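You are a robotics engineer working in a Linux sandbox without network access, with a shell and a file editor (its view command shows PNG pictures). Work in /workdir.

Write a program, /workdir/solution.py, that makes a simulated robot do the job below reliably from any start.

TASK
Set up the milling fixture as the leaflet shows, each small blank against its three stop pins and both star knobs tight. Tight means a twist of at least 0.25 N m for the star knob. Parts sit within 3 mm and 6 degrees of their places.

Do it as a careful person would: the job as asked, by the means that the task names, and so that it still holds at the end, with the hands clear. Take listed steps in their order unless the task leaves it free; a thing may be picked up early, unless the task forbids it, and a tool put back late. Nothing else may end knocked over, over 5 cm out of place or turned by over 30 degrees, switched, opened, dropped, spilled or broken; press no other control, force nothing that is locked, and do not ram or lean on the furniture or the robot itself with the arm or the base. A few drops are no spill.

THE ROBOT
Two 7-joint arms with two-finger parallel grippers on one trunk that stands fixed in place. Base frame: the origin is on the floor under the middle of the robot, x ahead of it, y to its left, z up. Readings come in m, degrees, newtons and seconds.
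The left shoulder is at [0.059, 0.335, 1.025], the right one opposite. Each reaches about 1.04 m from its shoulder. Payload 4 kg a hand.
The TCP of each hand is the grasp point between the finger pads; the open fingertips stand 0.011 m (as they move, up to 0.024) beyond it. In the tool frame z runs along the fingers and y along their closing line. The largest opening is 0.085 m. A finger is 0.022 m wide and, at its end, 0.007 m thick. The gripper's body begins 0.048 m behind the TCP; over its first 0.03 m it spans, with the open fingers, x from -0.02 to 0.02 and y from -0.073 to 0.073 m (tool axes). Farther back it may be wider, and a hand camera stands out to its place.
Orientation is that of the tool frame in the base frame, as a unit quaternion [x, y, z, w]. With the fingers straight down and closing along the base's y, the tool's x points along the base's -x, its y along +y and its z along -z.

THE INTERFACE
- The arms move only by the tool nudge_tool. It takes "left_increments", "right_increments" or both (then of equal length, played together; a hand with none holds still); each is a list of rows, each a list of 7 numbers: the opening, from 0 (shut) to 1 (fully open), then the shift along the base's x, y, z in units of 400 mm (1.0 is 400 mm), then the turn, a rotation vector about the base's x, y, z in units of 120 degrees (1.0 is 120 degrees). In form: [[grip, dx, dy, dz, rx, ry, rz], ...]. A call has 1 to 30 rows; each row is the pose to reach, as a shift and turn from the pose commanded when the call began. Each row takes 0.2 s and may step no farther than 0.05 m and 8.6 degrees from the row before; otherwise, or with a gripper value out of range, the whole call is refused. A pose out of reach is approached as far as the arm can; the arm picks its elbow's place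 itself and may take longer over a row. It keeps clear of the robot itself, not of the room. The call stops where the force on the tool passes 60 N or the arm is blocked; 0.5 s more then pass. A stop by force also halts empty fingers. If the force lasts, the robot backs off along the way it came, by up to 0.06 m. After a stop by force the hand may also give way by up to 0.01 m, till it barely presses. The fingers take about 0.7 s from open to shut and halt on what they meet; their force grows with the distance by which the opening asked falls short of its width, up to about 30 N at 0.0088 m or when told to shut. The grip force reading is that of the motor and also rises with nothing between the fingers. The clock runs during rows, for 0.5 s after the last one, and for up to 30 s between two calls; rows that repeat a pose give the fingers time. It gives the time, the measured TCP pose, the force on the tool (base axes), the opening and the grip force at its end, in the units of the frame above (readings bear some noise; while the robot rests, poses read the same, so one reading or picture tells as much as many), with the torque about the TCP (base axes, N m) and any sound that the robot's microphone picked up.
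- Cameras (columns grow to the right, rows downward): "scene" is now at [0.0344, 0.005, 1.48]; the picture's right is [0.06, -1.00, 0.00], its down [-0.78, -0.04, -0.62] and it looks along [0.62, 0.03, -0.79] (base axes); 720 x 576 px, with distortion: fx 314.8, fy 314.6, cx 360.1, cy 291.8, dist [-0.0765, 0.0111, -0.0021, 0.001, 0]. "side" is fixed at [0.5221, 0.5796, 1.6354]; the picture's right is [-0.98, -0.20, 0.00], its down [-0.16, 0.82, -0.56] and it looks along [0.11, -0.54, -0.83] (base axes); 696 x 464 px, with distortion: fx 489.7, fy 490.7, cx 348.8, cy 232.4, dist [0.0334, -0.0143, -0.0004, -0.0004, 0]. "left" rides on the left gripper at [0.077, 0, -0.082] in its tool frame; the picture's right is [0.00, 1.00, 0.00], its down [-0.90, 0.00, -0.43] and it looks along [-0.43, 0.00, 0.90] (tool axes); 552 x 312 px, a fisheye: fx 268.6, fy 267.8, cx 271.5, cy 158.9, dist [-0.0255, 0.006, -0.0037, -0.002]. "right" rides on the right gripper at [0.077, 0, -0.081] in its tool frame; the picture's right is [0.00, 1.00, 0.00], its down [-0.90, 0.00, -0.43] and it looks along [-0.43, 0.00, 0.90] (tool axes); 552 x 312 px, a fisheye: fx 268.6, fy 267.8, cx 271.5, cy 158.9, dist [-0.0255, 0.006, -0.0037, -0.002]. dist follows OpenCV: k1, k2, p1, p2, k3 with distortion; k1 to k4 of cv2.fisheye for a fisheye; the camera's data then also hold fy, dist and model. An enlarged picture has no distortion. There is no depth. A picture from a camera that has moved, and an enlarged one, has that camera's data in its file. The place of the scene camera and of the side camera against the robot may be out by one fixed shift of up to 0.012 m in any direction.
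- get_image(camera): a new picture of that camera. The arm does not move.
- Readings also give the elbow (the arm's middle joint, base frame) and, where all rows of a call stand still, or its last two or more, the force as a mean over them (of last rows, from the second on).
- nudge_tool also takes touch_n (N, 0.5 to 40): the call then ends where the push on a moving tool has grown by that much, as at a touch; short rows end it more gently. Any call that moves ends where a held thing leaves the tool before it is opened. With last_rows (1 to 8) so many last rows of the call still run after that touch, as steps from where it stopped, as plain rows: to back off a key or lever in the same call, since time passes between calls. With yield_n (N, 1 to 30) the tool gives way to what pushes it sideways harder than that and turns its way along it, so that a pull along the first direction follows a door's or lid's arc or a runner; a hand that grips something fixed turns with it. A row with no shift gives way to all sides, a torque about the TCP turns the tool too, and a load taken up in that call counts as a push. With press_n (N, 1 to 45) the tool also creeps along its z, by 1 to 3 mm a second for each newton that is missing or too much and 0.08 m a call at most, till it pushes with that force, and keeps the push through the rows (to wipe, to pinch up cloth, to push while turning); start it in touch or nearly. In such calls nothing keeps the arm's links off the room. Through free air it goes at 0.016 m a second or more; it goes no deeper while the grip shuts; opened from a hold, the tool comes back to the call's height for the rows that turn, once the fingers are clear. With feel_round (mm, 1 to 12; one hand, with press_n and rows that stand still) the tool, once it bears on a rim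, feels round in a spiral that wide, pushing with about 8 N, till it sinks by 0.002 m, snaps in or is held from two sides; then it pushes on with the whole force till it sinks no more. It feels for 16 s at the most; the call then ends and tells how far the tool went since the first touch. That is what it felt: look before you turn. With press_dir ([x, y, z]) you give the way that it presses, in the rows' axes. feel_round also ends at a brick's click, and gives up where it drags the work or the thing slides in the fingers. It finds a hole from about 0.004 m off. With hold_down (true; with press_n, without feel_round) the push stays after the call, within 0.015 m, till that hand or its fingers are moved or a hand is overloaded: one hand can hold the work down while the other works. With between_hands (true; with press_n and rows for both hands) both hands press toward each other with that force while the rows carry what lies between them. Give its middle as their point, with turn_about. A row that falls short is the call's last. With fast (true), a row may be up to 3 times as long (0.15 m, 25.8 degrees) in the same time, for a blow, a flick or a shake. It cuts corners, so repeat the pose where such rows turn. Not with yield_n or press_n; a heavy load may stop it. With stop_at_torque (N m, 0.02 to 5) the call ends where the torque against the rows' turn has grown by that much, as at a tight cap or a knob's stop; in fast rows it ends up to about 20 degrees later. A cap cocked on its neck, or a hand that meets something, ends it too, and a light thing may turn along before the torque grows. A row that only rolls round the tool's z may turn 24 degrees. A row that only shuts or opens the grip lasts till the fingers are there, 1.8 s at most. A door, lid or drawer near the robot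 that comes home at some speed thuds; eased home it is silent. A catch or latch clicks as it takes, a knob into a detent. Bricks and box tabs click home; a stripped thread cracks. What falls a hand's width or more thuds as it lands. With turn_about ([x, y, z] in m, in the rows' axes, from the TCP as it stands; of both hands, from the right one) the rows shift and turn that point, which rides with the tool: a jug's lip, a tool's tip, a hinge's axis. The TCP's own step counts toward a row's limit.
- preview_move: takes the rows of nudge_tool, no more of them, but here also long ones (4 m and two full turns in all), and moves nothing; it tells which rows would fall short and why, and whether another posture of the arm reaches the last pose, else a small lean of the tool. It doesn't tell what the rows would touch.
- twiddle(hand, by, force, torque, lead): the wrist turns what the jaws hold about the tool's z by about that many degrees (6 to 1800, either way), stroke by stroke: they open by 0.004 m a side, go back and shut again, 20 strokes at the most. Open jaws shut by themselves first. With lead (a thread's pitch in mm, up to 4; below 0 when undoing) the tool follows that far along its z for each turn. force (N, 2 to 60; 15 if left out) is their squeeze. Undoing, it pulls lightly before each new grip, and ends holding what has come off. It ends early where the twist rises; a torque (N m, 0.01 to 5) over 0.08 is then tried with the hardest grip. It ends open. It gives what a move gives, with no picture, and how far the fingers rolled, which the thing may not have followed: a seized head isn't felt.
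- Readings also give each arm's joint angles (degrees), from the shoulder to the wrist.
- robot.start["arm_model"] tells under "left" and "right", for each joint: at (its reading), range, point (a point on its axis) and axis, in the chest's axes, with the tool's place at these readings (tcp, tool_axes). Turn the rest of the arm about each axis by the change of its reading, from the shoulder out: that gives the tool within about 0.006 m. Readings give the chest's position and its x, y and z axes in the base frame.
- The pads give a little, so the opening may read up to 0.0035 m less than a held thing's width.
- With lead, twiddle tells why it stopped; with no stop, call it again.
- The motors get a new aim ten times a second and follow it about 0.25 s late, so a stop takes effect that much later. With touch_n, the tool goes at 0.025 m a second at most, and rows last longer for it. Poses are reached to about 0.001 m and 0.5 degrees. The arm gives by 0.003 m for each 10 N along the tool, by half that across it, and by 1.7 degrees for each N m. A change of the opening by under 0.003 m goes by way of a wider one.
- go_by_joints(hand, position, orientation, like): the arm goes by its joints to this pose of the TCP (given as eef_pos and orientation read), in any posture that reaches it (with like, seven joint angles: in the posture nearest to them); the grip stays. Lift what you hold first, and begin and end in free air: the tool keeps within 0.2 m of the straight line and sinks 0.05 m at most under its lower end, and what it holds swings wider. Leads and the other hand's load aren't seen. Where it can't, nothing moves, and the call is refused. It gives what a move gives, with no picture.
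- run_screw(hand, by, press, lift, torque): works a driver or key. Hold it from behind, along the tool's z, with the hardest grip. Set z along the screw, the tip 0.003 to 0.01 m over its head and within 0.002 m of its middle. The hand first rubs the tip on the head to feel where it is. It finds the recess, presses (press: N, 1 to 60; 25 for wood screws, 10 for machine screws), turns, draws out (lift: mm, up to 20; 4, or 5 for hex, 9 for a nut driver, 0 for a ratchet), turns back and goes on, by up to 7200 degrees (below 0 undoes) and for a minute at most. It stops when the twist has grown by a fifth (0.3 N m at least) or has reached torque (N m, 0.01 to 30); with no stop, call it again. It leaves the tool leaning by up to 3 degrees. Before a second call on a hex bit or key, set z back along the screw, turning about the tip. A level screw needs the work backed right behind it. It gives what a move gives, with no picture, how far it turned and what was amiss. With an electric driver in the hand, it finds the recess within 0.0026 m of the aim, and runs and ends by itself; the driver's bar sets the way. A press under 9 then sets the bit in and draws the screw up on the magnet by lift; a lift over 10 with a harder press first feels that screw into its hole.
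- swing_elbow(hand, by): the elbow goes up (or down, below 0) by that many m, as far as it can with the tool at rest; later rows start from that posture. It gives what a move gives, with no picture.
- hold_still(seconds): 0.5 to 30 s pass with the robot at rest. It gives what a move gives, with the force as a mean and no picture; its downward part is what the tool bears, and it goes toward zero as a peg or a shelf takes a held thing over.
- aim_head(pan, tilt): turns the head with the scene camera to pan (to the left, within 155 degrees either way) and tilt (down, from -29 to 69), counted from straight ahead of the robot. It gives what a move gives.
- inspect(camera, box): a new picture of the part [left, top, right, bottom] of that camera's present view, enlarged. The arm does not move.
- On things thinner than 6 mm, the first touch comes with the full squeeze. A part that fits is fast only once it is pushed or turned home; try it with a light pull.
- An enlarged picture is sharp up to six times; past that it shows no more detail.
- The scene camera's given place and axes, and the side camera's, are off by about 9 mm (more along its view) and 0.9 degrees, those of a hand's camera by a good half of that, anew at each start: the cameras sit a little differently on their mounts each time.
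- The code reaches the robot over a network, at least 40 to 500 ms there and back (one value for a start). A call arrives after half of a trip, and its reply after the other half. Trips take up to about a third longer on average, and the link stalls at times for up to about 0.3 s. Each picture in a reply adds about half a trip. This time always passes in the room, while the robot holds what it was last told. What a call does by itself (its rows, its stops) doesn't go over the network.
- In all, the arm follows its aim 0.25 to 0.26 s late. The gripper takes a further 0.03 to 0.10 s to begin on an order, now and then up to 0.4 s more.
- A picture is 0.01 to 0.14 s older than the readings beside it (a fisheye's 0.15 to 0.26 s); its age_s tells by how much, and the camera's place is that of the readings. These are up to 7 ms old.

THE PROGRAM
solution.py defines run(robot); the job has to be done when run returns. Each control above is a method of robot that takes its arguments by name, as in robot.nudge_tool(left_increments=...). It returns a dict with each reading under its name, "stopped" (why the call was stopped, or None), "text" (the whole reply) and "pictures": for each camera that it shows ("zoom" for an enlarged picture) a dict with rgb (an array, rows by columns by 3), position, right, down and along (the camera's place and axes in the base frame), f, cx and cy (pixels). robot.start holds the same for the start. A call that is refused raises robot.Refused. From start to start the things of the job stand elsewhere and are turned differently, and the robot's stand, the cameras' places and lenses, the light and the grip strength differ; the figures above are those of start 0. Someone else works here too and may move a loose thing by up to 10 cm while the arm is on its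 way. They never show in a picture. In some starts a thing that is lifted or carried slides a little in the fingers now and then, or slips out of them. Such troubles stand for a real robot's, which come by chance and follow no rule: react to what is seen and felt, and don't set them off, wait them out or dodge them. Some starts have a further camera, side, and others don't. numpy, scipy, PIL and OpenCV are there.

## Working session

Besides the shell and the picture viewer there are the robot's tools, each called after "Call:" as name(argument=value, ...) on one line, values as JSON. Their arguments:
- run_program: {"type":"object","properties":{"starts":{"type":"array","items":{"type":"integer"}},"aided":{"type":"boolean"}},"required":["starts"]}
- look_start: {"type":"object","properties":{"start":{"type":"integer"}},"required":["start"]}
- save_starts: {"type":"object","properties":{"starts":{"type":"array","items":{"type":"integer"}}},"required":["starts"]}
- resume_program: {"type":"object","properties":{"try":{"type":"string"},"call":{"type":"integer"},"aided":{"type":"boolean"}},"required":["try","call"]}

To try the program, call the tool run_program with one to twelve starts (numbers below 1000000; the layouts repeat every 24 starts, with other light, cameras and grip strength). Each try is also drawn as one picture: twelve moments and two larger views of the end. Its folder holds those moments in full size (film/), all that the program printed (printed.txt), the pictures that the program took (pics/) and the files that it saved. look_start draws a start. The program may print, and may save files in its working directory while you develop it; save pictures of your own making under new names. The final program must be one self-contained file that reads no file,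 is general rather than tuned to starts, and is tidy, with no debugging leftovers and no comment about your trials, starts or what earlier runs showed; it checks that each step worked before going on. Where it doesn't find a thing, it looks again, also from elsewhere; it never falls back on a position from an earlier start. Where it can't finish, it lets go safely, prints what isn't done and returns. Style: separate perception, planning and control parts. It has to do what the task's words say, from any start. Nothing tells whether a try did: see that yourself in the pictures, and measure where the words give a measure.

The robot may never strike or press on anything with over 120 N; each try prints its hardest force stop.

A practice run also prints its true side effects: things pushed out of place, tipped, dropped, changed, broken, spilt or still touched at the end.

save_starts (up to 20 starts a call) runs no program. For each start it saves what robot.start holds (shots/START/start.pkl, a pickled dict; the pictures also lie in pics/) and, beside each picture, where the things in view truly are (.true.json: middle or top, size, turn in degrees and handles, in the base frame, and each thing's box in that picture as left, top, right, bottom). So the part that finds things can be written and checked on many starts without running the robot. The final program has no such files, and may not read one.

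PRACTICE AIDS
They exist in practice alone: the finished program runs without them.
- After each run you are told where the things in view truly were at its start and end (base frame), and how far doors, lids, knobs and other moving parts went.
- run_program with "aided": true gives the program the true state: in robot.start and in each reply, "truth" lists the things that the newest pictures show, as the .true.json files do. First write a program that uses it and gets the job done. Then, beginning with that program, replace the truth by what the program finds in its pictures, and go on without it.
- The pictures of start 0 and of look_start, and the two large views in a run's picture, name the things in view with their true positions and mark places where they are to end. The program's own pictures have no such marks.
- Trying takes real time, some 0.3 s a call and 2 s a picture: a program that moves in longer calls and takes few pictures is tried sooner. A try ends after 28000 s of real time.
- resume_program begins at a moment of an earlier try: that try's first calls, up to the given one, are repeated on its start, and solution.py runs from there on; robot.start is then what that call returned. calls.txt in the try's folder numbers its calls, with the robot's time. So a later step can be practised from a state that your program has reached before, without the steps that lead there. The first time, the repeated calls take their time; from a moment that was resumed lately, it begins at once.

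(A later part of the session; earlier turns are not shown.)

```bash
cd /workdir/src && cat b_perception.py
```

```text
# ======================================================================================================
# Perception: pictures in, poses out
# ======================================================================================================

# Weights on log R, G, B that are high on a colour and low round it. Grey things reflect whatever is
# near, so their edges count in either sense.
COLOUR_CUES = {'black': (-0.33, -0.34, -0.33), 'brass': (0.5, 0.0, -1.0), 'yellow': (0.5, 0.5, -1.0),
               'blue': (-0.6, -0.4, 1.0), 'red': (1.0, -1.0, 0.0), 'white': (1.0, -0.7, 0.3)}
# log(R/G) and log(B/G) of each colour, less those of the green bench top.
CHROMA = {'bench': (0.0, 0.0), 'grey': (0.3, 0.2), 'red': (1.3, 0.25), 'blue': (-0.2, 0.65),
          'brass': (0.5, -0.55)}
PEG_CUES = {'black': (0.7, -2.0, 0.3), 'brass': (0.7, 0.3, -1.0)}
FAINTEST_EDGE = 0.04


class View:
    """An enlarged, undistorted picture with the corrected pose of its camera."""

    def __init__(self, picture, mount):
        self.log_rgb = np.log(picture['rgb'].astype(np.float32) + 10)
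        self.reported = np.eye(4)
        axes = np.c_[picture['right'], picture['down'], picture['along']]
        self.reported[:3, :3] = Rotation.from_matrix(axes).as_matrix()
        self.reported[:3, 3] = np.array(picture['position']) * 1000
        self.pose = self.reported @ mount
        self.focal = picture['f']
        self.centre = np.array([picture['cx'], picture['cy']])
        self.hidden = np.zeros(self.log_rgb.shape[:2], np.uint8)

    def project(self, points, pose=None):
        pose = self.pose if pose is None else pose
        local = (points - pose[:3, 3]) @ pose[:3, :3]
        return local[..., :2] / np.maximum(local[..., 2:], 1.0) * self.focal + self.centre

    def pixels_per_mm(self, point):
        return self.focal / max((point - origin(self.pose)) @ self.pose[:3, 2], 1.0)

    def hiding(self, solids, margin):
        """This view with the silhouettes of convex solids, each given by its points, left out."""
        view = copy.copy(self)
        view.hidden = self.hidden.copy()
        for points in solids:
            corners = cv2.convexHull(np.round(self.project(points)).astype(np.int32))
            cv2.fillConvexPoly(view.hidden, corners, 1)
            cv2.polylines(view.hidden, [corners], True, 1, 2 * margin + 1)
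        return view

    def shows(self, pixels):
        height, width = self.hidden.shape
        column, row = np.round(pixels[..., 0]).astype(int), np.round(pixels[..., 1]).astype(int)
        inside = (column >= 2) & (column < width - 2) & (row >= 2) & (row < height - 2)
        return inside & (self.hidden[row.clip(0, height - 1), column.clip(0, width - 1)] == 0)

    def colours_at(self, points):
        return sample(self.log_rgb, self.project(points))


def sample(image, pixels):
    where = [pixels[..., 1], pixels[..., 0]]
    return np.stack([map_coordinates(image[..., k], where, order=1, mode='nearest') for k in range(3)], -1)


def contrast(inside, outside, colour):
    """How much of an edge of that colour lies between two log colours."""
    if colour in COLOUR_CUES:
        return (inside - outside) @ np.float32(COLOUR_CUES[colour])
    step = inside - outside
    return np.abs(step.mean(-1)) + np.abs(step[..., 0] + step[..., 2] - 2 * step[..., 1]) / 2


def find_edges(view, pixels, normals, reach, colour):
    """For each pixel, the offset along its normal to the best edge within reach, and its strength."""
    steps = np.arange(-np.ceil(reach) - 1.25, np.ceil(reach) + 1.3, 0.25)
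    smooth = cv2.GaussianBlur(view.log_rgb, (0, 0), 0.7)
    profile = sample(smooth, pixels[:, None] + steps[:, None] * normals[:, None])
    strength = contrast(profile[:, :-10], profile[:, 10:], colour)
    offsets = steps[5:-5]
    best = np.argmax(strength * (1 - 0.3 * (offsets / offsets[-1]) ** 2), axis=1)
    return offsets[best], strength[np.arange(len(best)), best]


def silhouette(view, pose, hull, count, longest=np.inf):
    """Points round the silhouette of a convex hull (in its own frame) and their normals in the picture."""
    pixels = view.project(apply(pose, hull))
    first = cv2.convexHull(pixels.astype(np.float32), returnPoints=False)[:, 0]
    second = np.roll(first, -1)
    sides = pixels[second] - pixels[first]
    lengths = np.linalg.norm(sides, axis=1) + 1e-9
    used = lengths * (np.linalg.norm(hull[second, :2] - hull[first, :2], axis=1) < longest)
    ends = np.cumsum(used)
    along = (np.arange(count) + 0.5) / count * ends[-1]
    side = np.searchsorted(ends, along)
    share = ((ends[side] - along) / lengths[side])[:, None]
    normals = sides[side, ::-1] * [1, -1] / lengths[side, None]
    return hull[first[side]] * share + hull[second[side]] * (1 - share), normals


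def outline(view, kind, pose):
    """The edges by which a thing shows: its silhouette and the rim of its bore."""
    points, normals = silhouette(view, pose, kind.hull, 120 if kind.length > 50 else 72,
                                 longest=4.0 if kind is KNOB else np.inf)
    if kind.bore:
        rim, outward = silhouette(view, pose, circle(kind.bore, kind.height), 36)
        points, normals = np.r_[points, rim], np.r_[normals, -outward]
    return points, normals


def on_the_level(pose, values):
    """The freedom of a thing that stands on a level surface."""
    return shift(values[0], values[1]) @ turn_about(origin(pose), (0, 0, values[2])) @ pose


def search_outline(view, kind, poses, step):
    """The one of these nearby poses at which the outline lies best on edges."""
    points, normals = outline(view, kind, poses[len(poses) // 2])
    spread = max(1.0, 0.6 * step * view.pixels_per_mm(origin(poses[0])))
    smooth = cv2.GaussianBlur(view.log_rgb, (0, 0), 0.6 * spread)
    pixels = view.project(np.stack([apply(pose, points) for pose in poses]))
    strength = contrast(sample(smooth, pixels - spread * normals), sample(smooth, pixels + spread * normals),
                        kind.colour)
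    return poses[np.argmax((np.sqrt(strength.clip(0, 0.6)) * view.shows(pixels)).sum(axis=1))]


def edge_support(view, kind, pose):
    """The share of the visible outline that lies on an edge in the picture."""
    points, normals = outline(view, kind, pose)
    pixels = view.project(apply(pose, points))
    visible = view.shows(pixels)
    near = max(1.2, 0.55 * view.pixels_per_mm(origin(pose)))
    offsets, strength = find_edges(view, pixels, normals, 2.5 * near, kind.colour)
    good = visible & (np.abs(offsets) <= near) & (strength > FAINTEST_EDGE)
    return good.sum() / max(visible.sum(), 0.3 * len(points))


def fit_outline(view, kind, start, freedom=on_the_level, stiffness=(0.02, 0.02, 0.02)):
    """Moves a pose within its freedom until the outline lies on the picture's edges."""
    values = np.zeros(len(stiffness))
    scale = view.pixels_per_mm(origin(start))
    for reach in (max(3.0, 1.6 * scale), max(2.0, 1.0 * scale), max(2.0, 0.6 * scale)):
        points, normals = outline(view, kind, freedom(start, values))
        pixels = view.project(apply(freedom(start, values), points))
        offsets, strength = find_edges(view, pixels, normals, reach, kind.colour)
        edges = pixels + offsets[:, None] * normals
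        weight = view.shows(pixels) * (strength > FAINTEST_EDGE)

        def misfit(trial):
            gaps = view.project(apply(freedom(start, trial), points)) - edges
            return np.r_[(gaps * normals).sum(axis=1) * weight, trial * stiffness]

        values = least_squares(misfit, values, loss='cauchy', f_scale=reach / 4, max_nfev=12).x
    return freedom(start, values)


def locate(view, thing, reach):
    """Finds a standing thing within reach of where it is expected: its pose and its edge support."""
    kind = thing.kind
    step, swing = max(1.0, reach / 10), 36.0 if kind is KNOB else 6.0
    offsets = np.arange(-np.ceil(reach / step), np.ceil(reach / step) + 1) * step
    turns = np.linspace(-swing, swing, 2 * int(swing * kind.length / 250) + 3) if kind.period else [0.0]
    turned = [on_the_level(thing.pose, (0, 0, angle)) for angle in turns]
    poses = [shift(x, y) @ pose for pose in turned for x in offsets for y in offsets]
    pose = fit_outline(view, kind, search_outline(view, kind, poses, step),
                       stiffness=(0.02, 0.02, 0.02 if kind.period else 50.0))
    return pose, edge_support(view, kind, pose)


# ---- The plate's rings, which also calibrate the cameras ----------------------------------------------

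class Plan:
    """Views redrawn as seen from straight above, true to scale at one height."""

    def __init__(self, views, low, high, z, pitch):
        self.low, self.z, self.pitch = np.asarray(low, float), z, pitch
        x, y = np.meshgrid(np.arange(low[0], high[0], pitch), np.arange(low[1], high[1], pitch))
        self.points = np.stack([x, y, np.full_like(x, z)], axis=-1)
        self.log_rgb = np.zeros(self.points.shape, np.float32)
        self.seen = np.zeros(x.shape, bool)
        for view in views:
            pixels = view.project(self.points).astype(np.float32)
            shown = view.shows(pixels)
            blur = max(0.6, 0.4 * pitch * view.pixels_per_mm(self.points.mean(axis=(0, 1))))
            colours = cv2.remap(cv2.GaussianBlur(view.log_rgb, (0, 0), blur), pixels, None, cv2.INTER_LINEAR)
            if (shown & self.seen).any():
                colours += np.median((self.log_rgb - colours)[shown & self.seen], axis=0)
            self.log_rgb[shown & ~self.seen] = colours[shown & ~self.seen]
            self.seen |= shown

    def place(self, cell):
        return self.low + np.asarray(cell) * self.pitch

    def blobs(self, mask, thinnest):
        """The points of each connected patch of the mask, without its parts that are thinner than given."""
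        mask = cv2.morphologyEx(np.uint8(mask), cv2.MORPH_OPEN, np.ones((int(thinnest / self.pitch),) * 2))
        count, labels = cv2.connectedComponents(mask)
        return [self.points[labels == label] for label in range(1, count)]

    def covered_by(self, thing, margin=0.0):
        flat = self.points.copy()
        flat[..., 2] = -1000
        return distance_to(thing, flat) < margin


def find_plate(view, low, high, z):
    """The plate's rough pose, from the pattern of its six yellow rings; None if they don't show."""
    plan = Plan([view], low, high, z, 1.5)
    yellow = plan.log_rgb @ np.float32(COLOUR_CUES['yellow'])
    spots = (cv2.GaussianBlur(yellow, (0, 0), 4.8) - cv2.GaussianBlur(yellow, (0, 0), 10)) * plan.seen
    rows, columns = np.nonzero((spots == cv2.dilate(spots, np.ones((13, 13)))) & (spots > 0.03))
    strongest = np.argsort(-spots[rows, columns])[:70]
    found = plan.place(np.c_[columns, rows][strongest]) @ [1, 1j]
    pattern = np.array(PIN_HOLES) @ [1, 1j]
    best, least = None, 20.0
    for (a, b), (p, q) in itertools.product([(2, 5), (1, 4), (0, 5)], itertools.permutations(found, 2)):
        factor = (q - p) / (pattern[b] - pattern[a])
        if abs(abs(factor) - 1) < 0.1:
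            misses = np.abs((p + factor * (pattern - pattern[a]))[:, None] - found).min(axis=1)
            if misses.clip(0, 8).sum() < least:
                least, middle = misses.clip(0, 8).sum(), p - factor * pattern[a]
                best = shift(middle.real, middle.imag, z) @ turn(z=np.degrees(np.angle(factor)))
    return best


def plate_area(plate, size=110):
    return plate[:2, 3] - size, plate[:2, 3] + size, plate[2, 3]


@dataclass
class Sighting:
    """The rings that one picture shows."""
    camera: str
    view: View
    rings: np.ndarray           # their places on the plate
    pixels: np.ndarray

    def gaps(self, plate, mount):
        return self.view.project(apply(plate, self.rings), self.view.reported @ mount) - self.pixels


def sight_rings(camera, view, rough):
    """Finds the rings of a plate whose pose is roughly known; None if too few show."""
    plate = find_plate(view, *plate_area(rough, 140))
    rings, pixels = [], []
    for index, ring in enumerate(RINGS if plate is not None else []):
        radius, colour = (8.5, 'yellow') if index < len(PIN_HOLES) else (9.4, 'black')
        flat = Kind('ring', 2 * radius, 2 * radius, 0, radius, colour, period=0, hull=circle(radius, 0, 40))
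        pose, support = locate(view, Thing(flat, plate @ shift(*ring)), 4.0)
        if support > 0.7 and view.shows(view.project(apply(pose, flat.hull))).mean() > 0.8:
            rings.append(ring)
            pixels.append(view.project(origin(pose)))
    return Sighting(camera, view, np.array(rings), np.array(pixels)) if len(rings) >= 5 else None


def small_motion(values):
    return shift(*values[:3]) @ turn(*values[3:6])


def calibrate_hands(sightings, plate):
    """The plate's exact pose and each hand camera's error of mount; None if the sightings don't agree."""
    cameras = sorted({sighting.camera for sighting in sightings})

    def unpack(values):
        mounts = {camera: small_motion(values[4 + 6 * k:]) for k, camera in enumerate(cameras)}
        return shift(*values[:3]) @ plate @ turn(z=values[3]), mounts

    def misfit(values):
        pose, mounts = unpack(values)
        gaps = [sighting.gaps(pose, mounts[sighting.camera]) for sighting in sightings]
        # The noise of a pose reading moves all rings of a picture together, so their mean counts less.
        gaps = [(gap - 0.8 * gap.mean(axis=0)).ravel() for gap in gaps]
        return np.concatenate(gaps + [values[4:] * np.tile([0.02] * 3 + [0.2] * 3, len(cameras))])

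    fit = least_squares(misfit, np.zeros(4 + 6 * len(cameras)), loss='soft_l1', f_scale=0.3)
    return unpack(fit.x) if np.median(np.abs(fit.fun)) < 0.8 else None


def calibrate_fixed_camera(sighting, plate):
    """The error of mount of a camera, from its sighting of a plate whose pose is known."""
    def misfit(values):
        return np.r_[sighting.gaps(plate, small_motion(values)).ravel() / 0.3, values[:3] / 12, values[3:] / 0.9]

    return small_motion(least_squares(misfit, np.zeros(6), loss='soft_l1', f_scale=2.0).x)


# ---- The survey of the bench ---------------------------------------------------------------------------

class ColourPlan(Plan):
    """A plan whose cells are sorted by colour, with the bench top as the reference."""

    def __init__(self, views, low, high, z, pitch=2.0):
        super().__init__(views, low, high, z, pitch)
        chroma = self.log_rgb[..., [0, 2]] - self.log_rgb[..., [1]]
        greenest = self.seen & (chroma.sum(-1) <= np.percentile(chroma.sum(-1)[self.seen], 40))
        chroma -= np.median(chroma[greenest], axis=0)
        self.light = self.log_rgb.mean(-1) - np.median(self.log_rgb[greenest].mean(-1))
        nearest = np.argmin([np.linalg.norm(chroma - value, axis=-1) for value in CHROMA.values()], axis=0)
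        self.masks = {name: (nearest == k) & self.seen for k, name in enumerate(CHROMA)}
        self.masks['black'] = (self.light < -0.45) & self.masks['grey']
        self.masks['white'] = (self.light > 0.15) & self.masks['grey']
        self.masks['grey'] &= ~self.masks['black']


def match_rectangles(plan, mask, kind, count):
    """Rough poses of the places where the mask is most like the top of this kind of thing."""
    size = int(np.hypot(kind.length, kind.width) / 2 / plan.pitch) + 5
    x, y = np.meshgrid(*[np.arange(-size, size + 1) * plan.pitch] * 2)
    cells = np.stack([x, y, np.full_like(x, -1000)], axis=-1)
    angles = np.arange(0, 180, 6) if kind.period == 180 else [0]
    scores = []
    for angle in angles:
        distance = distance_to(Thing(kind, turn(z=angle)), cells)
        inside, border = distance < -1.5, (distance > 1.5) & (distance < 7)
        kernel = np.float32(inside / inside.sum() - 0.7 * border / border.sum())
        scores.append(cv2.filter2D(mask.astype(np.float32), -1, kernel, borderType=cv2.BORDER_CONSTANT))
    best, score = np.argmax(scores, axis=0), np.max(scores, axis=0)
    poses = []
    while len(poses) < count and score.max() > 0.45:
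        row, column = np.unravel_index(score.argmax(), score.shape)
        poses.append(shift(*plan.place((column, row)), plan.z - kind.height) @ turn(z=angles[best[row, column]]))
        score[plan.covered_by(Thing(kind, poses[-1]), 0.4 * kind.width)] = 0
    return poses


def best_view(views, point):
    """The picture that has this point nearest to its middle."""
    return min(views, key=lambda view: np.abs(view.project(point) / view.hidden.shape[::-1] - 0.5).max()
               + (not view.shows(view.project(point))))


def peg_in(view, hole):
    """The peg that seems to stand in a hole, or None."""
    ground = np.median(view.colours_at(apply(hole, circle(16, 0, 16))), axis=0)
    for kind, cue, least in ((PIN, 'yellow', 0.35), (BUTTON, 'black', 0.55)):
        foot, top, above = (np.median(contrast(view.colours_at(apply(hole, circle(3, z, 12))), ground, cue))
                            for z in (3, kind.height - 1, kind.height + kind.width))
        if min(foot, top) > least and above < least:
            return Thing(kind, hole)
    return None


def find_at(view, goal):
    """The part that stands at or near its goal, or None."""
    if goal.kind.shank:
        peg = peg_in(view, goal.pose)
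        return peg if peg and peg.kind is goal.kind else None
    for reach in (3.0, 12.0):
        pose, support = locate(view, goal, reach)
        if support > 0.55:
            return Thing(goal.kind, pose)
    return None


class Survey:
    """What stands on the bench round the fixture, from pictures taken from afar."""

    def __init__(self, views, plate):
        self.plate = plate
        self.bench = plate[2, 3] - PLATE_THICKNESS
        self.low, self.high = work_area(plate)
        self.things = []
        fixture = [np.r_[rounded_box(160, 240, 8, 0), rounded_box(160, 240, 8, -4)],
                   np.r_[rounded_box(104, 112, 8, 0), rounded_box(104, 112, 8, 46), rounded_box(104, 40, 19, 90)]]
        self.views = [view.hiding([apply(plate, solid) for solid in fixture], 1) for view in views]
        for rack in self.find(RACK, 2):
            pegs = [peg_in(best_view(self.views, origin(slot)), slot) for slot in rack_slots(rack)]
            self.things += filter(None, pegs)
        self.find(KNOB, 2)
        self.find(CLAMP, 2)
        self.find(BLANK, 2, accept=self.is_plain)
        for tray in self.find(TRAY, 1):
            self.find_washers(tray)
        self.find_backdrop()

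    def find(self, kind, count, accept=lambda thing: True):
        plan = ColourPlan(self.views, self.low, self.high, self.bench + kind.height)
        mask = plan.masks[kind.colour]
        for thing in self.things:
            mask &= ~plan.covered_by(thing, 2.0)
        found = []
        for pose in match_rectangles(plan, mask, kind, count + 2):
            pose, support = locate(best_view(self.views, origin(pose)), Thing(kind, pose), 14.0)
            if support > 0.55 and accept(Thing(kind, pose)):
                found.append((support, Thing(kind, pose)))
        kept = []
        for _, thing in sorted(found, key=lambda entry: -entry[0]):
            if len(kept) < count and all(distance_to(other, origin(thing.pose)) > 0 for other in kept):
                kept.append(thing)
        self.things += kept
        return kept

    def is_plain(self, thing):
        """Tells a blank from the washer tray, which has much the same outline."""
        x, y = np.meshgrid(np.arange(-42.0, 43, 2), np.arange(-14.0, 15, 2))
        top = apply(thing.pose, np.stack([x, y, np.full_like(x, thing.kind.height)], axis=-1))
        light = best_view(self.views, origin(thing.pose)).colours_at(top).mean(-1)
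        detail = cv2.GaussianBlur(light, (0, 0), 0.6) - cv2.GaussianBlur(light, (0, 0), 2.5)
        return np.percentile(np.abs(detail), 75) < 0.018

    def find_washers(self, tray):
        """Washers hardly show from afar, so each rib is taken to bear one until a hand has looked."""
        for slot in TRAY_SLOTS:
            self.things += [Thing(RIB, tray.pose @ shift(*slot)), Thing(WASHER, tray.pose @ shift(*slot, RIB.height))]

    def find_backdrop(self):
        """Large things behind the fixture, such as the leaflet's stand, as a row of tall obstacles."""
        plan = ColourPlan(self.views, (self.plate[0, 3] + 100, self.low[1]), self.high, self.bench)
        mask = plan.seen & ~plan.masks['bench']
        for thing in self.things:
            mask &= ~plan.covered_by(thing, 1.6 * thing.kind.height)
        blobs = [blob for blob in plan.blobs(mask, 10) if len(blob) * plan.pitch ** 2 > 6000]
        for blob, y in itertools.product(blobs, np.arange(self.low[1], self.high[1], 40)):
            strip = blob[np.abs(blob[:, 1] - y) <= 20]
            if len(strip):
                low, high = strip.min(axis=0), strip.max(axis=0) + [50, 0, 0]
                kind = Kind('backdrop', *(high - low)[:2] + 2, 120, 1)
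                self.things.append(Thing(kind, shift(*(low + high) / 2)))


def work_area(plate):
    """The low and high corner of the stretch of bench where the parts are looked for."""
    return plate[:2, 3] - [270, 470], plate[:2, 3] + [330, 470]


# ---- Pegs that have fallen -------------------------------------------------------------------------------

def unexplained(view, kind, things, margin):
    """The view without the known things that could be taken for this kind of peg."""
    return view.hiding([thing.points() for thing in things
                        if thing.kind.colour in (kind.colour, 'red', 'blue')], margin)


def spot_fallen(view, kind, plate, things):
    """Rough places of the patches of a peg's colour that no known thing explains, the likeliest first."""
    radius = kind.width / 2
    plan = ColourPlan([unexplained(view, kind, things, 2)], *work_area(plate),
                      plate[2, 3] - PLATE_THICKNESS + radius, 1.0)
    camera, spots = origin(view.pose), []
    for blob in sorted(plan.blobs(plan.masks[kind.colour], 5), key=lambda blob: abs(np.log(len(blob) / 450))):
        if 50 < len(blob) < 1500:
            ray = blob.mean(axis=0) - camera
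            way = camera + np.linspace(0.8, 1, 300)[:, None] * ray
            gaps = np.min([distance_to(thing, way - [0, 0, radius + 0.5]) for thing in things if thing.kind.length > 50], 0)
            spots.append(way[np.argmax(gaps < 0)])
    return spots


def peg_mask(view, kind, point):
    """The pixels of the peg that lies near a point."""
    cue = cv2.GaussianBlur(view.log_rgb, (0, 0), 1.5) @ np.float32(PEG_CUES[kind.colour])
    rows, columns = np.indices(cue.shape)
    scale = view.pixels_per_mm(point)
    away = np.linalg.norm(np.stack([columns, rows], axis=-1) - view.project(point), axis=-1) / scale
    near = (away < (kind.height + kind.shank) / 2 + 12) & (view.hidden == 0)
    if not near.any():
        return near
    peak = np.sort(cue[near])[-int(25 * scale ** 2):][0]
    mask = np.uint8(near & (cue > peak - 0.6))
    for operation, size in ((cv2.MORPH_CLOSE, 1.5), (cv2.MORPH_OPEN, 3.5), (cv2.MORPH_CLOSE, 4.0)):
        mask = cv2.morphologyEx(mask, operation, cv2.getStructuringElement(cv2.MORPH_ELLIPSE, (int(size * scale) | 1,) * 2))
    return mask > 0


def locate_fallen(views, kind, point, things):
    """The pose of a peg that lies in any way near a point, from close views; None if there is none."""
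    views = [unexplained(view, kind, things, 4) for view in views]
    masks = [peg_mask(view, kind, point) for view in views]
    if not masks or not all(mask.any() for mask in masks):
        return None
    centres = [np.argwhere(mask).mean(axis=0)[::-1] for mask in masks]
    point = least_squares(lambda trial: np.ravel([view.project(trial) for view in views] - np.array(centres)), point).x

    def pose_of(values):
        return (shift(*point + values[:3]) @ turn(z=5 * values[3]) @ turn(y=5 * values[4])
                @ shift(z=0.37 * kind.shank - kind.height / 2))

    def misfit(values):
        wrong = 0.0
        for view, mask in zip(views, masks):
            drawn = np.zeros(mask.shape, np.uint8)
            for solid in peg_solids(kind):
                corners = np.round(8 * view.project(apply(pose_of(values), solid))).astype(np.int32)
                cv2.fillConvexPoly(drawn, cv2.convexHull(corners), 1, shift=3)
            wrong += np.count_nonzero((drawn != mask) & (view.hidden == 0))
        return wrong / sum(map(np.count_nonzero, masks))

    starts = [np.array([0, 0, 0, yaw, pitch]) / 5 for pitch in range(0, 181, 30)
              for yaw in range(0, 360, 20 if pitch % 180 else 90)]
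    fits = [minimize(misfit, start, method='Nelder-Mead',
                     options={'initial_simplex': start + 2 * np.eye(6, 5), 'xatol': 0.05, 'fatol': 0.001})
            for start in sorted(starts, key=misfit)[:5]]
    best = min(fits, key=lambda fit: fit.fun)
    return settled(Thing(kind, pose_of(best.x)), things) if best.fun < 0.5 else None


def settled(peg, things):
    """The peg exactly upright, level or upside down and on its floor, if it was measured nearly so."""
    axis, middle = peg.pose[:3, 2], [0, 0, peg.kind.height / 2]
    angle = tilt(peg.pose)
    if abs(wrap(angle, 90)) < 10:
        angle -= wrap(angle, 90)
    yaw = np.degrees(np.arctan2(axis[1], axis[0]))
    pose = shift(*apply(peg.pose, middle)) @ turn(z=yaw) @ turn(y=angle) @ inverse(shift(*middle))
    gap = apply(pose, np.concatenate(peg_solids(peg.kind)))[:, 2].min() - floor_under(apply(pose, middle), things)
    return Thing(peg.kind, raised(pose, -gap) if abs(gap) < 2.5 else pose)
```

```bash
cd /workdir/src && cat c_planning.py
```

```text
# ======================================================================================================
# Planning: viewpoints, grips, reach and paths
# ======================================================================================================

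SHOULDERS = {'left': np.array([60.0, 335.0, 1025.0]), 'right': np.array([60.0, -335.0, 1025.0])}
WRIST_ON_TOOL = np.array([0.0, 0.0, -309.5])
WRIST_REACH = 728.0
PARKED = {'left': shift(500, 450, 1000) @ leaning(15, 15), 'right': shift(500, -450, 1000) @ leaning(-15, 15)}
PARKED_JOINTS = [-15.0, 13.0, 0.0, 102.0, 0.0, 50.0, 0.0]
LEAST_CLEARANCE = 1.5
ALL_ROUND = tuple(range(0, 360, 15))


def inward(side):
    """The sign of the azimuths that point from this arm's side toward the middle."""
    return -1 if side == 'left' else 1


def clearance(points, obstacles, enough=30.0):
    """The least distance from the points to any of the obstacles, up to what is enough."""
    low, high = points.min(axis=0), points.max(axis=0)
    least = enough
    for thing in obstacles:
        gap = np.linalg.norm((origin(thing.pose).clip(low, high) - origin(thing.pose))[:2])
        if gap < np.hypot(thing.kind.length, thing.kind.width) / 2 + least:
            near = points[points[:, 2] < thing.top + least]
            least = distance_to(thing, near).min(initial=least)
    return least


def rising_over(height, obstacles):
    return [thing for thing in obstacles if thing.top > height + 1.0]


def strain(side, tool):
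    """How awkward a tool pose is for an arm; infinite where it is out of reach."""
    wrist = apply(tool, WRIST_ON_TOOL) - SHOULDERS[side]
    twist = abs(wrap(heading(tool) - np.degrees(np.arctan2(wrist[1], wrist[0]))))
    stretch = max(np.linalg.norm(wrist), np.linalg.norm(wrist + [0, 0, 60])) - WRIST_REACH
    if stretch > 0 or twist > 115:
        return np.inf
    return (twist / 70) ** 2 + max(0.0, 1 + stretch / 25) + max(0.0, inward(side) * wrist[1] - 350) / 100


def pose_cost(side, tool, opening, obstacles):
    """The strain of a tool pose, plus a price for coming near to things."""
    cost = strain(side, tool)
    if np.isfinite(cost):
        room = clearance(apply(tool, gripper_points(opening)), obstacles, 9.0)
        cost += np.inf if room < LEAST_CLEARANCE else 0.1 * (9 - room) ** 2
    return cost


def halfway(start, end):
    """The tool pose between two others. It faces the front, as the wrist cannot turn through the back."""
    leans = [turn(z=-heading(pose)) @ shift(*-origin(pose)) @ pose for pose in (start, end)]
    return shift(*(origin(start) + origin(end)) / 2) @ turn(z=(heading(start) + heading(end)) / 2) @ blend(*leans, 0.5)


def plan_path(start, end, points, obstacles):
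    """Waypoints up, across and down, as low as keeps these points of the tool's frame well clear."""
    offset, rotation = difference(start, end)
    shares = np.linspace(0, 1, int(np.linalg.norm(offset) / 24 + np.linalg.norm(rotation) / 20) + 2)
    lowest = min(start[2, 3], end[2, 3])
    for level in np.arange(lowest, lowest + 200, 10):
        first, last = (raised(pose, max(0.0, level - pose[2, 3])) for pose in (start, end))
        middle = halfway(first, last)
        if all(clearance(apply(blend(middle, pose, share), points), obstacles, 15.0) > 14
               for pose in (first, last) for share in shares):
            break
    return [first, middle, last, end]


# ---- Viewpoints of the hand cameras ------------------------------------------------------------------

def viewing_pose(target, azimuth, lean, distance):
    """The tool pose at which the hand camera looks straight at the target."""
    return shift(*target) @ leaning(azimuth, lean) @ shift(*-(CAMERA_ON_TOOL + distance * CAMERA_AXIS))


def calibration_poses(side, plate):
    """Views of the plate that differ enough to tell every error of the camera's mount apart."""
    return [viewing_pose(origin(plate) + [ahead, inward(side) * across, 0], inward(side) * azimuth, lean, distance)
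            for azimuth, lean, distance, ahead, across in
            [(0, 25, 260, 15, -70), (80, 30, 235, 0, 10), (25, 10, 235, -40, 0), (10, 28, 260, 15, 70),
             (-30, 33, 240, 15, 0), (20, 40, 240, 25, 0)]]


def overview_poses(side, plate):
    """Views down on this arm's half of the bench, each with the point that it looks at."""
    targets = [origin(plate) + [ahead, -inward(side) * outward, -PLATE_THICKNESS]
               for ahead, outward in [(-120, 300), (90, 300), (70, 60), (-120, 60)]]
    return [(viewing_pose(target, 0, 35, 370), target) for target in targets]


def plan_close_look(target, obstacles):
    """The arm and three tool poses from which its camera sees the target from different sides."""
    for distance in (190, 215, 240, 280):
        choices = []
        for side, lean, azimuth in itertools.product(SHOULDERS, (20, 32, 44), (-30, 0, 30)):
            poses = [viewing_pose(target, azimuth, lean, distance) @ shift(y=aside) for aside in (-60, 60)]
            poses.append(viewing_pose(target, azimuth, lean + 25, distance))
            choices.append((sum(pose_cost(side, pose, 70, obstacles) for pose in poses) + lean / 30, side, poses))
        cost, side, poses = min(choices, key=lambda choice: choice[0])
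        if cost < 6:
            return side, poses
    return None


# ---- Parts that stand as they should -------------------------------------------------------------------

@dataclass(frozen=True)
class Grasp:
    """One way in which the fingers take a part."""
    width: float                # between the pads
    low: float                  # height of the pads' lowest corner over the part's underside
    ahead: float                # how far the fingertips stand ahead of the part's middle
    azimuths: tuple             # choices for the tool's heading, in the part's frame
    price: float = 0.0
    aside: float = 0.0          # from the part's middle to the middle between the pads

    def grip(self, azimuth, lean):
        """The tool's pose in the part's frame."""
        height = self.low + PAD_HALF_WIDTH * abs(np.sin(np.radians(lean)))
        tips = shift(self.ahead if lean >= 0 else -self.ahead, self.aside, height)
        return turn(z=azimuth) @ tips @ leaning(0, lean) @ shift(z=-fingertip(self.width))


GRASPS = {BUTTON: [Grasp(16, 1.3, 5.5, ALL_ROUND)],
          PIN: [Grasp(12, 10, 5, ALL_ROUND)],
          BLANK: [Grasp(44, 4, ahead, (0, 180), price) for ahead, price in ((6, 0), (12, 0.5), (0, 1))],
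          CLAMP: [Grasp(24, 2.5, ahead, (0, 180), price) for ahead, price in ((4, 0), (-8, 0.5))],
          WASHER: [Grasp(26, -3, 4, ALL_ROUND), Grasp(26, 0.8, 7, ALL_ROUND, 8)],
          # A lobe faces a hollow, so the middle between the pads is off the knob's axis.
          KNOB: [Grasp(36, 13, 4, tuple(range(first, 360, 72)), aside=aside) for first, aside in ((18, -1.4), (54, 1.4))]}
LEANS = (22, 15, 29, 36, 43)
LEAST_PLAY = 7                  # how much wider than a part the fingers open round it


@dataclass
class Transfer:
    """A part's way from where it lies to where it is set down."""
    side: str
    part: Thing
    grip: np.ndarray            # the tool's pose in the part's frame
    width: float                # between the pads
    target: np.ndarray          # the part's pose as it is let go
    cost: float
    play: int = LEAST_PLAY

    @property
    def opening(self):
        return self.width + self.play


def widened(transfer, others):
    """The transfer with the fingers as wide open round the part as its neighbours allow."""
    points = apply(transfer.part.pose @ transfer.grip, gripper_points(transfer.opening))
    room = clearance(points, rising_over(points[:, 2].min() - 1, others))
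    return replace(transfer, play=transfer.play + round(np.clip(room - 3.5, 0, 9)))


def without(part, things):
    return [thing for thing in things if thing is not part]


def plan_transfer(parts, goal, obstacles):
    """The easiest way to bring one of the parts to the goal, or None if there is none."""
    def easiest(side, grasp, lean, pose, others):
        others = rising_over(pose[2, 3] + min(grasp.low - 1, 0), others)
        return min((pose_cost(side, pose @ grasp.grip(azimuth, lean), grasp.width + LEAST_PLAY, others), azimuth)
                   for azimuth in grasp.azimuths)

    round_goal = [thing for thing in obstacles if thing not in parts or distance_to(thing, origin(goal.pose)) > 0]
    best, least = None, np.inf
    for grasp, lean, side in itertools.product(GRASPS[goal.kind], LEANS, SHOULDERS):
        free_to_turn = replace(grasp, azimuths=ALL_ROUND) if goal.kind is KNOB else grasp
        cost, at_goal = easiest(side, free_to_turn, lean, goal.pose, round_goal)
        cost += ((lean - LEANS[0]) / 12) ** 2 + grasp.price
        for part in parts if cost < least else []:
            more, at_part = easiest(side, grasp, lean, part.pose, without(part, obstacles))
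            if cost + more < least:
                least = cost + more
                best = Transfer(side, part, grasp.grip(at_part, lean), grasp.width,
                                goal.pose @ turn(z=at_goal - at_part), least)
    return best and widened(best, without(best.part, obstacles))


def plan_drag(parts, goal, obstacles):
    """How the fingertips, pressed on a part that cannot be gripped, slide it to where it can; or None."""
    press = Grasp(10, goal.kind.height, PAD_HALF_WIDTH, ALL_ROUND[::2])
    for distance, part in itertools.product((25, 45, 70, 100), parts):
        others = rising_over(part.pose[2, 3], without(part, obstacles))
        rim = part.points()
        offsets = sorted(circle(distance, 0, 18), key=lambda offset: -clearance(rim + offset, others))
        for offset in offsets:
            rooms = [clearance(rim + share * offset, others) for share in np.linspace(0, 1, 12)]
            target = shift(*offset) @ part.pose
            if min(rooms) < min(rooms[0] - 0.2, 4) or rooms[-1] < 15:
                continue
            choices = [Transfer(side, part, press.grip(azimuth, lean), press.width, target, lean / 30, play=0)
                       for side, azimuth, lean in itertools.product(SHOULDERS, press.azimuths, (15, 29, 43, 55))]
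            for choice in choices:
                choice.cost += sum(pose_cost(choice.side, blend(part.pose, target, share) @ choice.grip,
                                             press.width, others) for share in (0, 0.5, 1))
            best = min(choices, key=lambda choice: choice.cost)
            if np.isfinite(best.cost) and plan_transfer([Thing(goal.kind, target)], goal, without(part, obstacles)):
                return best
    return None


# ---- Pegs that have fallen -------------------------------------------------------------------------------
# The pose of a fallen peg keeps its y axis level. The hand takes it leaning back and sets it down
# leaning forward, or the other way round, which stands it up.

LEANS_AT_FALLEN = (20, 5, 40, -15, -30, 60)
LEAST_INSERTION = 5.0           # a peg that is let go this deep in a hole drops home


def lowest_pad_corner(tool, width):
    return apply(tool, [(x, 0, fingertip(width)) for x in (-PAD_HALF_WIDTH, PAD_HALF_WIDTH)])[:, 2].min()


def grips_on_fallen(peg, obstacles):
    """The ways to take a fallen peg, as transfers that have no target yet."""
    kind = peg.kind
    head = apply(peg.pose, [0, 0, kind.height / 2])
    middle = apply(peg.pose, [0, 0, (kind.height - kind.shank) / 2])
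    floor = max(floor_under(middle, obstacles), head[2] - 9)
    others = rising_over(floor, obstacles)
    grasps = [(head, Grasp(kind.width, 1, ahead, (0, 180), price)) for ahead, price in ((5.5, 0), (3, 1), (0.5, 2))]
    if abs(tilt(peg.pose) - 90) < 10:
        grasps += [(middle, Grasp(kind.height + kind.shank, 1, ahead, (90, 270), 3)) for ahead in (6, -6)]
    rolls = ALL_ROUND[::2] if abs(peg.pose[2, 2]) > 0.99 else [0]
    for roll, (point, grasp), lean, side in itertools.product(rolls, grasps, LEANS_AT_FALLEN, SHOULDERS):
        pose = peg.pose @ turn(z=roll)
        frame = shift(*point[:2], floor) @ turn(z=heading(pose @ turn(z=90)) - 90)
        for azimuth in grasp.azimuths:
            tool = frame @ grasp.grip(azimuth, lean)
            cost = pose_cost(side, tool, grasp.width + LEAST_PLAY, others) + grasp.price + abs(lean - 20) / 30
            if np.isfinite(cost):
                yield Transfer(side, Thing(kind, pose), inverse(pose) @ tool, grasp.width, None, cost)


def plan_regrip(peg, targets, obstacles):
    """The easiest way to bring a fallen peg to one of the targets, given as (pose, height of its floor)."""
    best, least = None, np.inf
    for transfer in sorted(grips_on_fallen(peg, obstacles), key=lambda transfer: transfer.cost):
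        for pose, floor in targets if transfer.cost < least else []:
            tool = pose @ transfer.grip
            lean = np.degrees(np.arctan2(tool[2, 0], -tool[2, 2]))
            lift = max(0.0, floor + 1 - lowest_pad_corner(tool, transfer.width))
            if abs(tool[2, 1]) < 0.15 and -32 < lean < 62 and lift < peg.kind.shank - LEAST_INSERTION:
                cost = transfer.cost + 0.3 * lift + pose_cost(transfer.side, raised(tool, lift),
                                                              transfer.width + LEAST_PLAY, rising_over(floor, obstacles))
                if cost < least:
                    best, least = replace(transfer, target=raised(pose, lift), cost=cost), cost
    return best and widened(best, obstacles)


def plan_standing_up(peg, holes, obstacles):
    """How to stand a fallen peg in one of the holes, or None."""
    return plan_regrip(peg, [(hole @ turn(z=yaw), hole[2, 3]) for hole in holes for yaw in ALL_ROUND], obstacles)


def plan_laying_down(peg, plate, obstacles):
    """How to lay a fallen peg on a free spot of the bench, turned so that it is easy to stand up; or None."""
    bench = plate[2, 3] - PLATE_THICKNESS
    others = rising_over(bench, obstacles)
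    lying = turn(y=np.clip(tilt(peg.pose), 90, 115))
    lying = raised(lying, -apply(lying, np.concatenate(peg_solids(peg.kind)))[:, 2].min())
    leaning_back = Grasp(peg.kind.width, 1, 0, ()).grip(0, min(LEANS_AT_FALLEN))
    choices = []
    for x, y in itertools.product(range(-150, 0, 25), range(-440, 441, 25)):
        spot = np.r_[plate[:2, 3] + [x, y], bench]
        room = clearance(spot[None], others, 70.0)
        for yaw in ALL_ROUND if room > 35 else []:
            frame = shift(*spot) @ turn(z=yaw)
            cost = min(pose_cost(side, frame @ leaning_back, 40, others) for side in SHOULDERS)
            choices.append((cost + (70 - room) / 15, frame @ lying))
    for most in (1.5, 2.5, 5.0):
        transfer = plan_regrip(peg, [(pose, bench) for cost, pose in choices if cost < most], obstacles)
        if transfer:
            return transfer
    return None
```

```bash
cd /workdir/src && cat d_control.py
```

```text
# ======================================================================================================
# Control: the arms and the cameras
# ======================================================================================================

class Arm:
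    """One arm, moved by absolute poses. The robot takes increments, so its aim is tracked here."""

    def __init__(self, robot, side):
        self.robot, self.side = robot, side
        self.reading = robot.start
        self.aim = self.pose
        self.opening = FULL_OPENING

    def read(self, name):
        return np.array(self.reading[f'{self.side}_{name}'], float)

    @property
    def pose(self):
        pose = shift(*self.read('eef_pos') * 1000)
        pose[:3, :3] = Rotation.from_quat(self.read('orientation')).as_matrix()
        return pose

    @property
    def width(self):
        return float(self.read('gripper_width')) * 1000

    @property
    def force(self):
        return self.read('mean force' if f'{self.side}_mean force' in self.reading else 'force')

    def twist_about(self, point):
        """The torque on the tool, in N m, about the upright line through a point."""
        lever = (origin(self.pose) - point) / 1000
        return self.read('wrist_torque')[2] + np.cross(lever, self.force)[2]

    def move(self, *waypoints, opening=None, step=35.0, rest=1, **options):
        """Goes through the waypoints on straight lines. Returns False if something stopped it."""
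        if opening is not None:
            self.opening = opening
        poses = [self.aim]
        for waypoint in waypoints:
            start = poses[-1]
            offset, rotation = difference(start, waypoint)
            count = int(np.ceil(max(np.linalg.norm(offset) / step, np.linalg.norm(rotation) / 8.2) - 1e-3))
            poses += [blend(start, waypoint, (k + 1) / count) for k in range(count)]
        poses = poses[1:] + poses[-1:] * rest
        return all(self.play(poses[first:first + 30], options) for first in range(0, len(poses), 30))

    def settle(self, pose, within=0.7):
        """Makes up for what the arm is still off a nearby pose."""
        for _ in range(3):
            offset, rotation = difference(self.pose, pose)
            if np.abs(offset).max() < within and np.abs(rotation).max() < 1.0:
                break
            self.move(shift(*0.8 * offset) @ turn_about(origin(self.aim), 0.5 * rotation) @ self.aim, step=10.0)
            if np.linalg.norm(self.force) > 3:
                break

    def straighten(self):
        """At the parking place, brings a drifted elbow back up and out of the scene camera's view."""
        if np.abs(self.read('joint angles') - PARKED_JOINTS).max() > 15:
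            pose = PARKED[self.side]
            try:
                self.reading = self.robot.go_by_joints(
                    hand=self.side, position=(origin(pose) / 1000).tolist(), like=PARKED_JOINTS,
                    orientation=Rotation.from_matrix(pose[:3, :3]).as_quat().tolist())
            except self.robot.Refused:
                self.reading = self.robot.swing_elbow(hand=self.side, by=0.2)
            self.aim = self.pose

    def play(self, poses, options):
        rows = []
        for pose in poses:
            offset, rotation = difference(self.aim, pose)
            rows.append([self.opening / FULL_OPENING, *(offset / 400).tolist(), *(rotation / 120).tolist()])
        self.reading = self.robot.nudge_tool(**{f'{self.side}_increments': rows}, **options)
        if self.reading['stopped'] or 'out of reach' in self.reading['text']:
            self.aim = self.pose
            return False
        offset, rotation = difference(poses[-1], self.pose)
        if np.linalg.norm(self.force) > 2.5:
            self.aim = poses[-1]
        elif np.abs(offset).max() > 3.5 or np.abs(rotation).max() > 1.5:
            self.aim = self.pose
        else:
            self.aim = blend(poses[-1], self.pose, 0.15)
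        return True


class Cameras:
    """Takes enlarged pictures and corrects their poses by what is known of each camera's mount."""

    def __init__(self, robot):
        self.robot = robot
        self.lenses = dict(robot.start['pictures'])
        self.mounts = {name: np.eye(4) for name in self.lenses}

    def turn_head(self, pan, down):
        self.robot.aim_head(pan=pan, tilt=down)
        self.lenses['scene'] = self.robot.get_image(camera='scene')['pictures']['scene']

    def enlarge(self, name, directions):
        """A picture of the box that holds these directions, given in the camera's frame."""
        lens = self.lenses[name]
        matrix = np.array([[lens['f'], 0, lens['cx']], [0, lens.get('fy', lens['f']), lens['cy']], [0, 0, 1]])
        model = cv2.fisheye if lens.get('model') == 'fisheye' else cv2
        pixels = model.projectPoints(np.array(directions, float).reshape(1, -1, 3), np.zeros(3), np.zeros(3),
                                     matrix, np.array(lens.get('dist', np.zeros(4)), float))[0].reshape(-1, 2)
        size = np.array(lens['rgb'].shape[1::-1])
        low = pixels.min(axis=0).clip(0, size - 40)
        high = pixels.max(axis=0).clip(low + 40, size)
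        reply = self.robot.inspect(camera=name, box=[int(value) for value in (*low, *high)])
        return View(reply['pictures']['zoom'], self.mounts[name])

    def scene(self, low, high, z):
        """The scene camera's picture of a level rectangle."""
        corners = [(x, y, z) for x in (low[0], high[0]) for y in (low[1], high[1])]
        camera = View(self.lenses['scene'], self.mounts['scene']).pose
        return self.enlarge('scene', apply(inverse(camera), corners))

    def hand(self, arm, target, radius):
        """A hand camera's picture of a ball round the target, with the fingers marked as hiding."""
        offset = apply(inverse(arm.pose), target) - CAMERA_ON_TOOL
        right = np.array([0.0, 1.0, 0.0])
        middle = np.array([right, np.cross(CAMERA_AXIS, right), CAMERA_AXIS]) @ offset
        fingers = [apply(arm.pose, [(x, *corner) for corner in block for x in (low, high)])
                   for block, low, high in gripper_blocks(round(arm.width))[:11]]
        return self.enlarge(arm.side, middle + circle(radius, 0, 16)).hiding(fingers, 3)


class Hand:
    """What one arm and its camera can do with a part."""

    def __init__(self, arm, cameras):
        self.arm, self.cameras = arm, cameras
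        self.held = None            # the part between the fingers, with its pose in the tool frame
        self.taken_from = None      # the pose at which that part lay

    @property
    def held_pose(self):
        return self.arm.pose @ self.held.pose

    def check_hold(self):
        if self.held and self.arm.width < 4:
            name, self.held = self.held.kind.name, None
            raise Trouble(f'a {name} slipped out of the fingers')

    def travel(self, pose, obstacles, opening=None):
        """Goes over the obstacles to a pose in free air."""
        arm = self.arm
        points = gripper_points(round(max(arm.width, opening or 0)))[::3]
        if self.held:
            points = np.r_[points, self.held.points(self.held.kind.shank)]
        arrived = arm.move(*plan_path(arm.aim, pose, points, obstacles), opening=opening, rest=2)
        self.check_hold()
        if not arrived and 'left the tool' in arm.reading['text']:
            arrived = arm.move(*plan_path(arm.aim, pose, points, obstacles), rest=2)
            self.check_hold()
        if not arrived and np.linalg.norm(difference(arm.pose, pose)[0]) > 5:
            raise Trouble(f'the {arm.side} hand was stopped on its way')

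    def look(self, thing, reach):
        """Where a thing stands, within reach of where it is expected."""
        kind = thing.kind
        view = self.cameras.hand(self.arm, apply(thing.pose, [0, 0, kind.height / 2]), kind.length / 2 + reach + 12)
        pose, support = locate(view, thing, reach)
        if support < 0.55:
            raise Trouble(f'the {kind.name} is not where it should be')
        return pose

    def grip(self, transfer, obstacles):
        """Shuts the fingers on a part, after a last look at one that stands."""
        arm, part = self.arm, transfer.part
        above = part.kind.height + 15
        self.travel(raised(part.pose @ transfer.grip, above), obstacles, transfer.opening)
        if tilt(part.pose) < 0.1:
            part.pose = self.look(part, 7.0)
        tool = part.pose @ transfer.grip
        arm.move(raised(tool, above - 8), tool, step=5.0, touch_n=5.0)
        if arm.pose[2, 3] > tool[2, 3] + 3:
            raise Trouble(f'the fingers met something beside the {part.kind.name}')
        arm.settle(tool)
        arm.move(opening=0.0, rest=3)
        held = inverse(transfer.grip)
        held[[0, 2], 3] = (inverse(arm.pose) @ part.pose)[[0, 2], 3]
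        self.held, self.taken_from = Thing(part.kind, held), None
        if abs(arm.width - transfer.width) > 3.5:
            raise Trouble(f'the fingers missed the {part.kind.name}')

    def bring(self, target, obstacles):
        """Lifts the held part and carries it to just over where it enters its place."""
        arm, kind = self.arm, self.held.kind
        if self.taken_from is None:
            self.taken_from = self.held_pose
        arm.move(raised(arm.aim, kind.shank + 8), step=6.0)
        self.check_hold()
        entry = raised(target, kind.entry + 3) @ inverse(self.held.pose)
        self.travel(raised(entry, 9), obstacles)
        if arm.move(entry, step=4.5, touch_n=4.0):
            arm.settle(entry)
        self.check_hold()

    def lower(self, height, pushes=(5.0,)):
        """Lowers the held part to a height, with each push in turn if it sticks. Returns how far it is short."""
        for push in pushes:
            self.arm.move(raised(self.arm.aim, height - self.held_pose[2, 3]), step=2.5, rest=2, touch_n=push)
            self.check_hold()
            short = self.held_pose[2, 3] - height
            if short < 1.5:
                break
        return short

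    def insert(self, height):
        """Lowers the held part into its hole or over its stud, feeling round if it bears on the rim."""
        short = self.lower(height, (5.0, 7.0))
        if short > 5.5:
            self.arm.move(rest=2, press_n=9.0, press_dir=[0, 0, -1], feel_round=5)
            self.arm.aim = self.arm.pose
        if short > 1.5 and self.lower(height, (10.0, 12.0)) > 5.5:
            raise Trouble(f'the {self.held.kind.name} did not go home')

    def slide(self, pose):
        """Slides the held part on what it rests on, to this pose."""
        arm = self.arm
        for _ in range(5):
            offset, rotation = difference(self.held_pose, pose)
            if np.abs(offset[:2]).max() < 0.45 and abs(rotation[2]) < 0.4:
                break
            arm.move(shift(*0.85 * offset[:2]) @ turn_about(origin(pose), (0, 0, 0.85 * rotation[2])) @ arm.aim,
                     step=1.0, rest=3)
            self.check_hold()
            if np.linalg.norm(arm.force[:2]) > 8:
                break

    def release(self):
        """Opens the fingers a little and draws them up clear of the part."""
        arm, kind = self.arm, self.held.kind
        self.held = None
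        arm.move(opening=min(arm.width + LEAST_PLAY, FULL_OPENING), rest=3)
        arm.move(raised(arm.aim, kind.height + 15), step=12.0, rest=2)

    def put_back(self, obstacles):
        """Lets go of a held part; one that was lifted is first set down where it came from."""
        if self.held and self.taken_from is not None:
            self.bring(self.taken_from, obstacles)
            self.lower(self.taken_from[2, 3], (4.0, 6.0))
        if self.held:
            self.release()

    def drag(self, transfer, obstacles):
        """Presses the fingertips on a part and slides it over the bench."""
        arm, part = self.arm, transfer.part
        self.travel(raised(part.pose @ transfer.grip, 30), obstacles, transfer.opening)
        tool = self.look(part, 7.0) @ transfer.grip
        arm.move(raised(tool, 20), tool, step=5.0, touch_n=4.0)
        press = {'press_n': 8.0, 'press_dir': [0, 0, -1]}
        arm.move(rest=5, **press)
        arm.move(shift(*difference(part.pose, transfer.target)[0]) @ arm.aim, step=4.0, rest=2, **press)
        arm.move(raised(arm.aim, 30), step=10.0)

    def screw_down(self, place):
        """Turns the held knob, which bears on its stud, down to its place and tight, a lobe each stroke."""
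        arm = self.arm
        axis = origin(place)
        seated = shift(*axis - origin(self.held_pose)) @ arm.pose
        height, angle, width = self.held_pose[2, 3] - axis[2], 0.0, arm.width
        self.taken_from = None

        def arc(end):
            angles = np.linspace(angle, end, int(abs(end - angle) / 8.1) + 2)[1:]
            return [raised(turn_about(axis, (0, 0, value)) @ seated, height) for value in angles]

        twists = []                 # read after each short turn, since the knob began to bear
        for stroke in range(100):
            if angle < -30:
                arm.move(opening=width + 12, rest=2)
                arm.move(*arc(angle + KNOB.period))
                arm.move(opening=0.0, rest=2)
                self.check_hold()
                angle += KNOB.period
            height = max(1.0, height - THREAD_PITCH * KNOB.period / 360)
            if twists:
                stopped = not arm.move(*arc(angle - 7), rest=3)
            else:
                press = {'press_n': 3.0, 'press_dir': [0, 0, -1]} if stroke < 3 else {}
                stopped = not arm.move(*arc(-KNOB.period / 2), rest=2, stop_at_torque=0.35, **press)
            angle = wrap(heading(arm.pose) - heading(seated))
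            twists.append(max(arm.twist_about(axis), 0.15 * stopped))
            if is_tight(twists):
                return
            if max(twists[-3:]) < 0.1 and max(twists) < TIGHT:
                twists = []
        raise Trouble('the star knob did not come tight')


def is_tight(twists):
    """Judges a knob by the twists read after short turns. These are unsteady, and weak fingers slip round it."""
    if len(twists) >= 3 and np.mean(twists[-3:]) > 1.7 * TIGHT and min(twists[-3:]) > TIGHT:
        return True
    return len(twists) >= 16 and sorted(twists)[-3] > 1.15 * TIGHT
```

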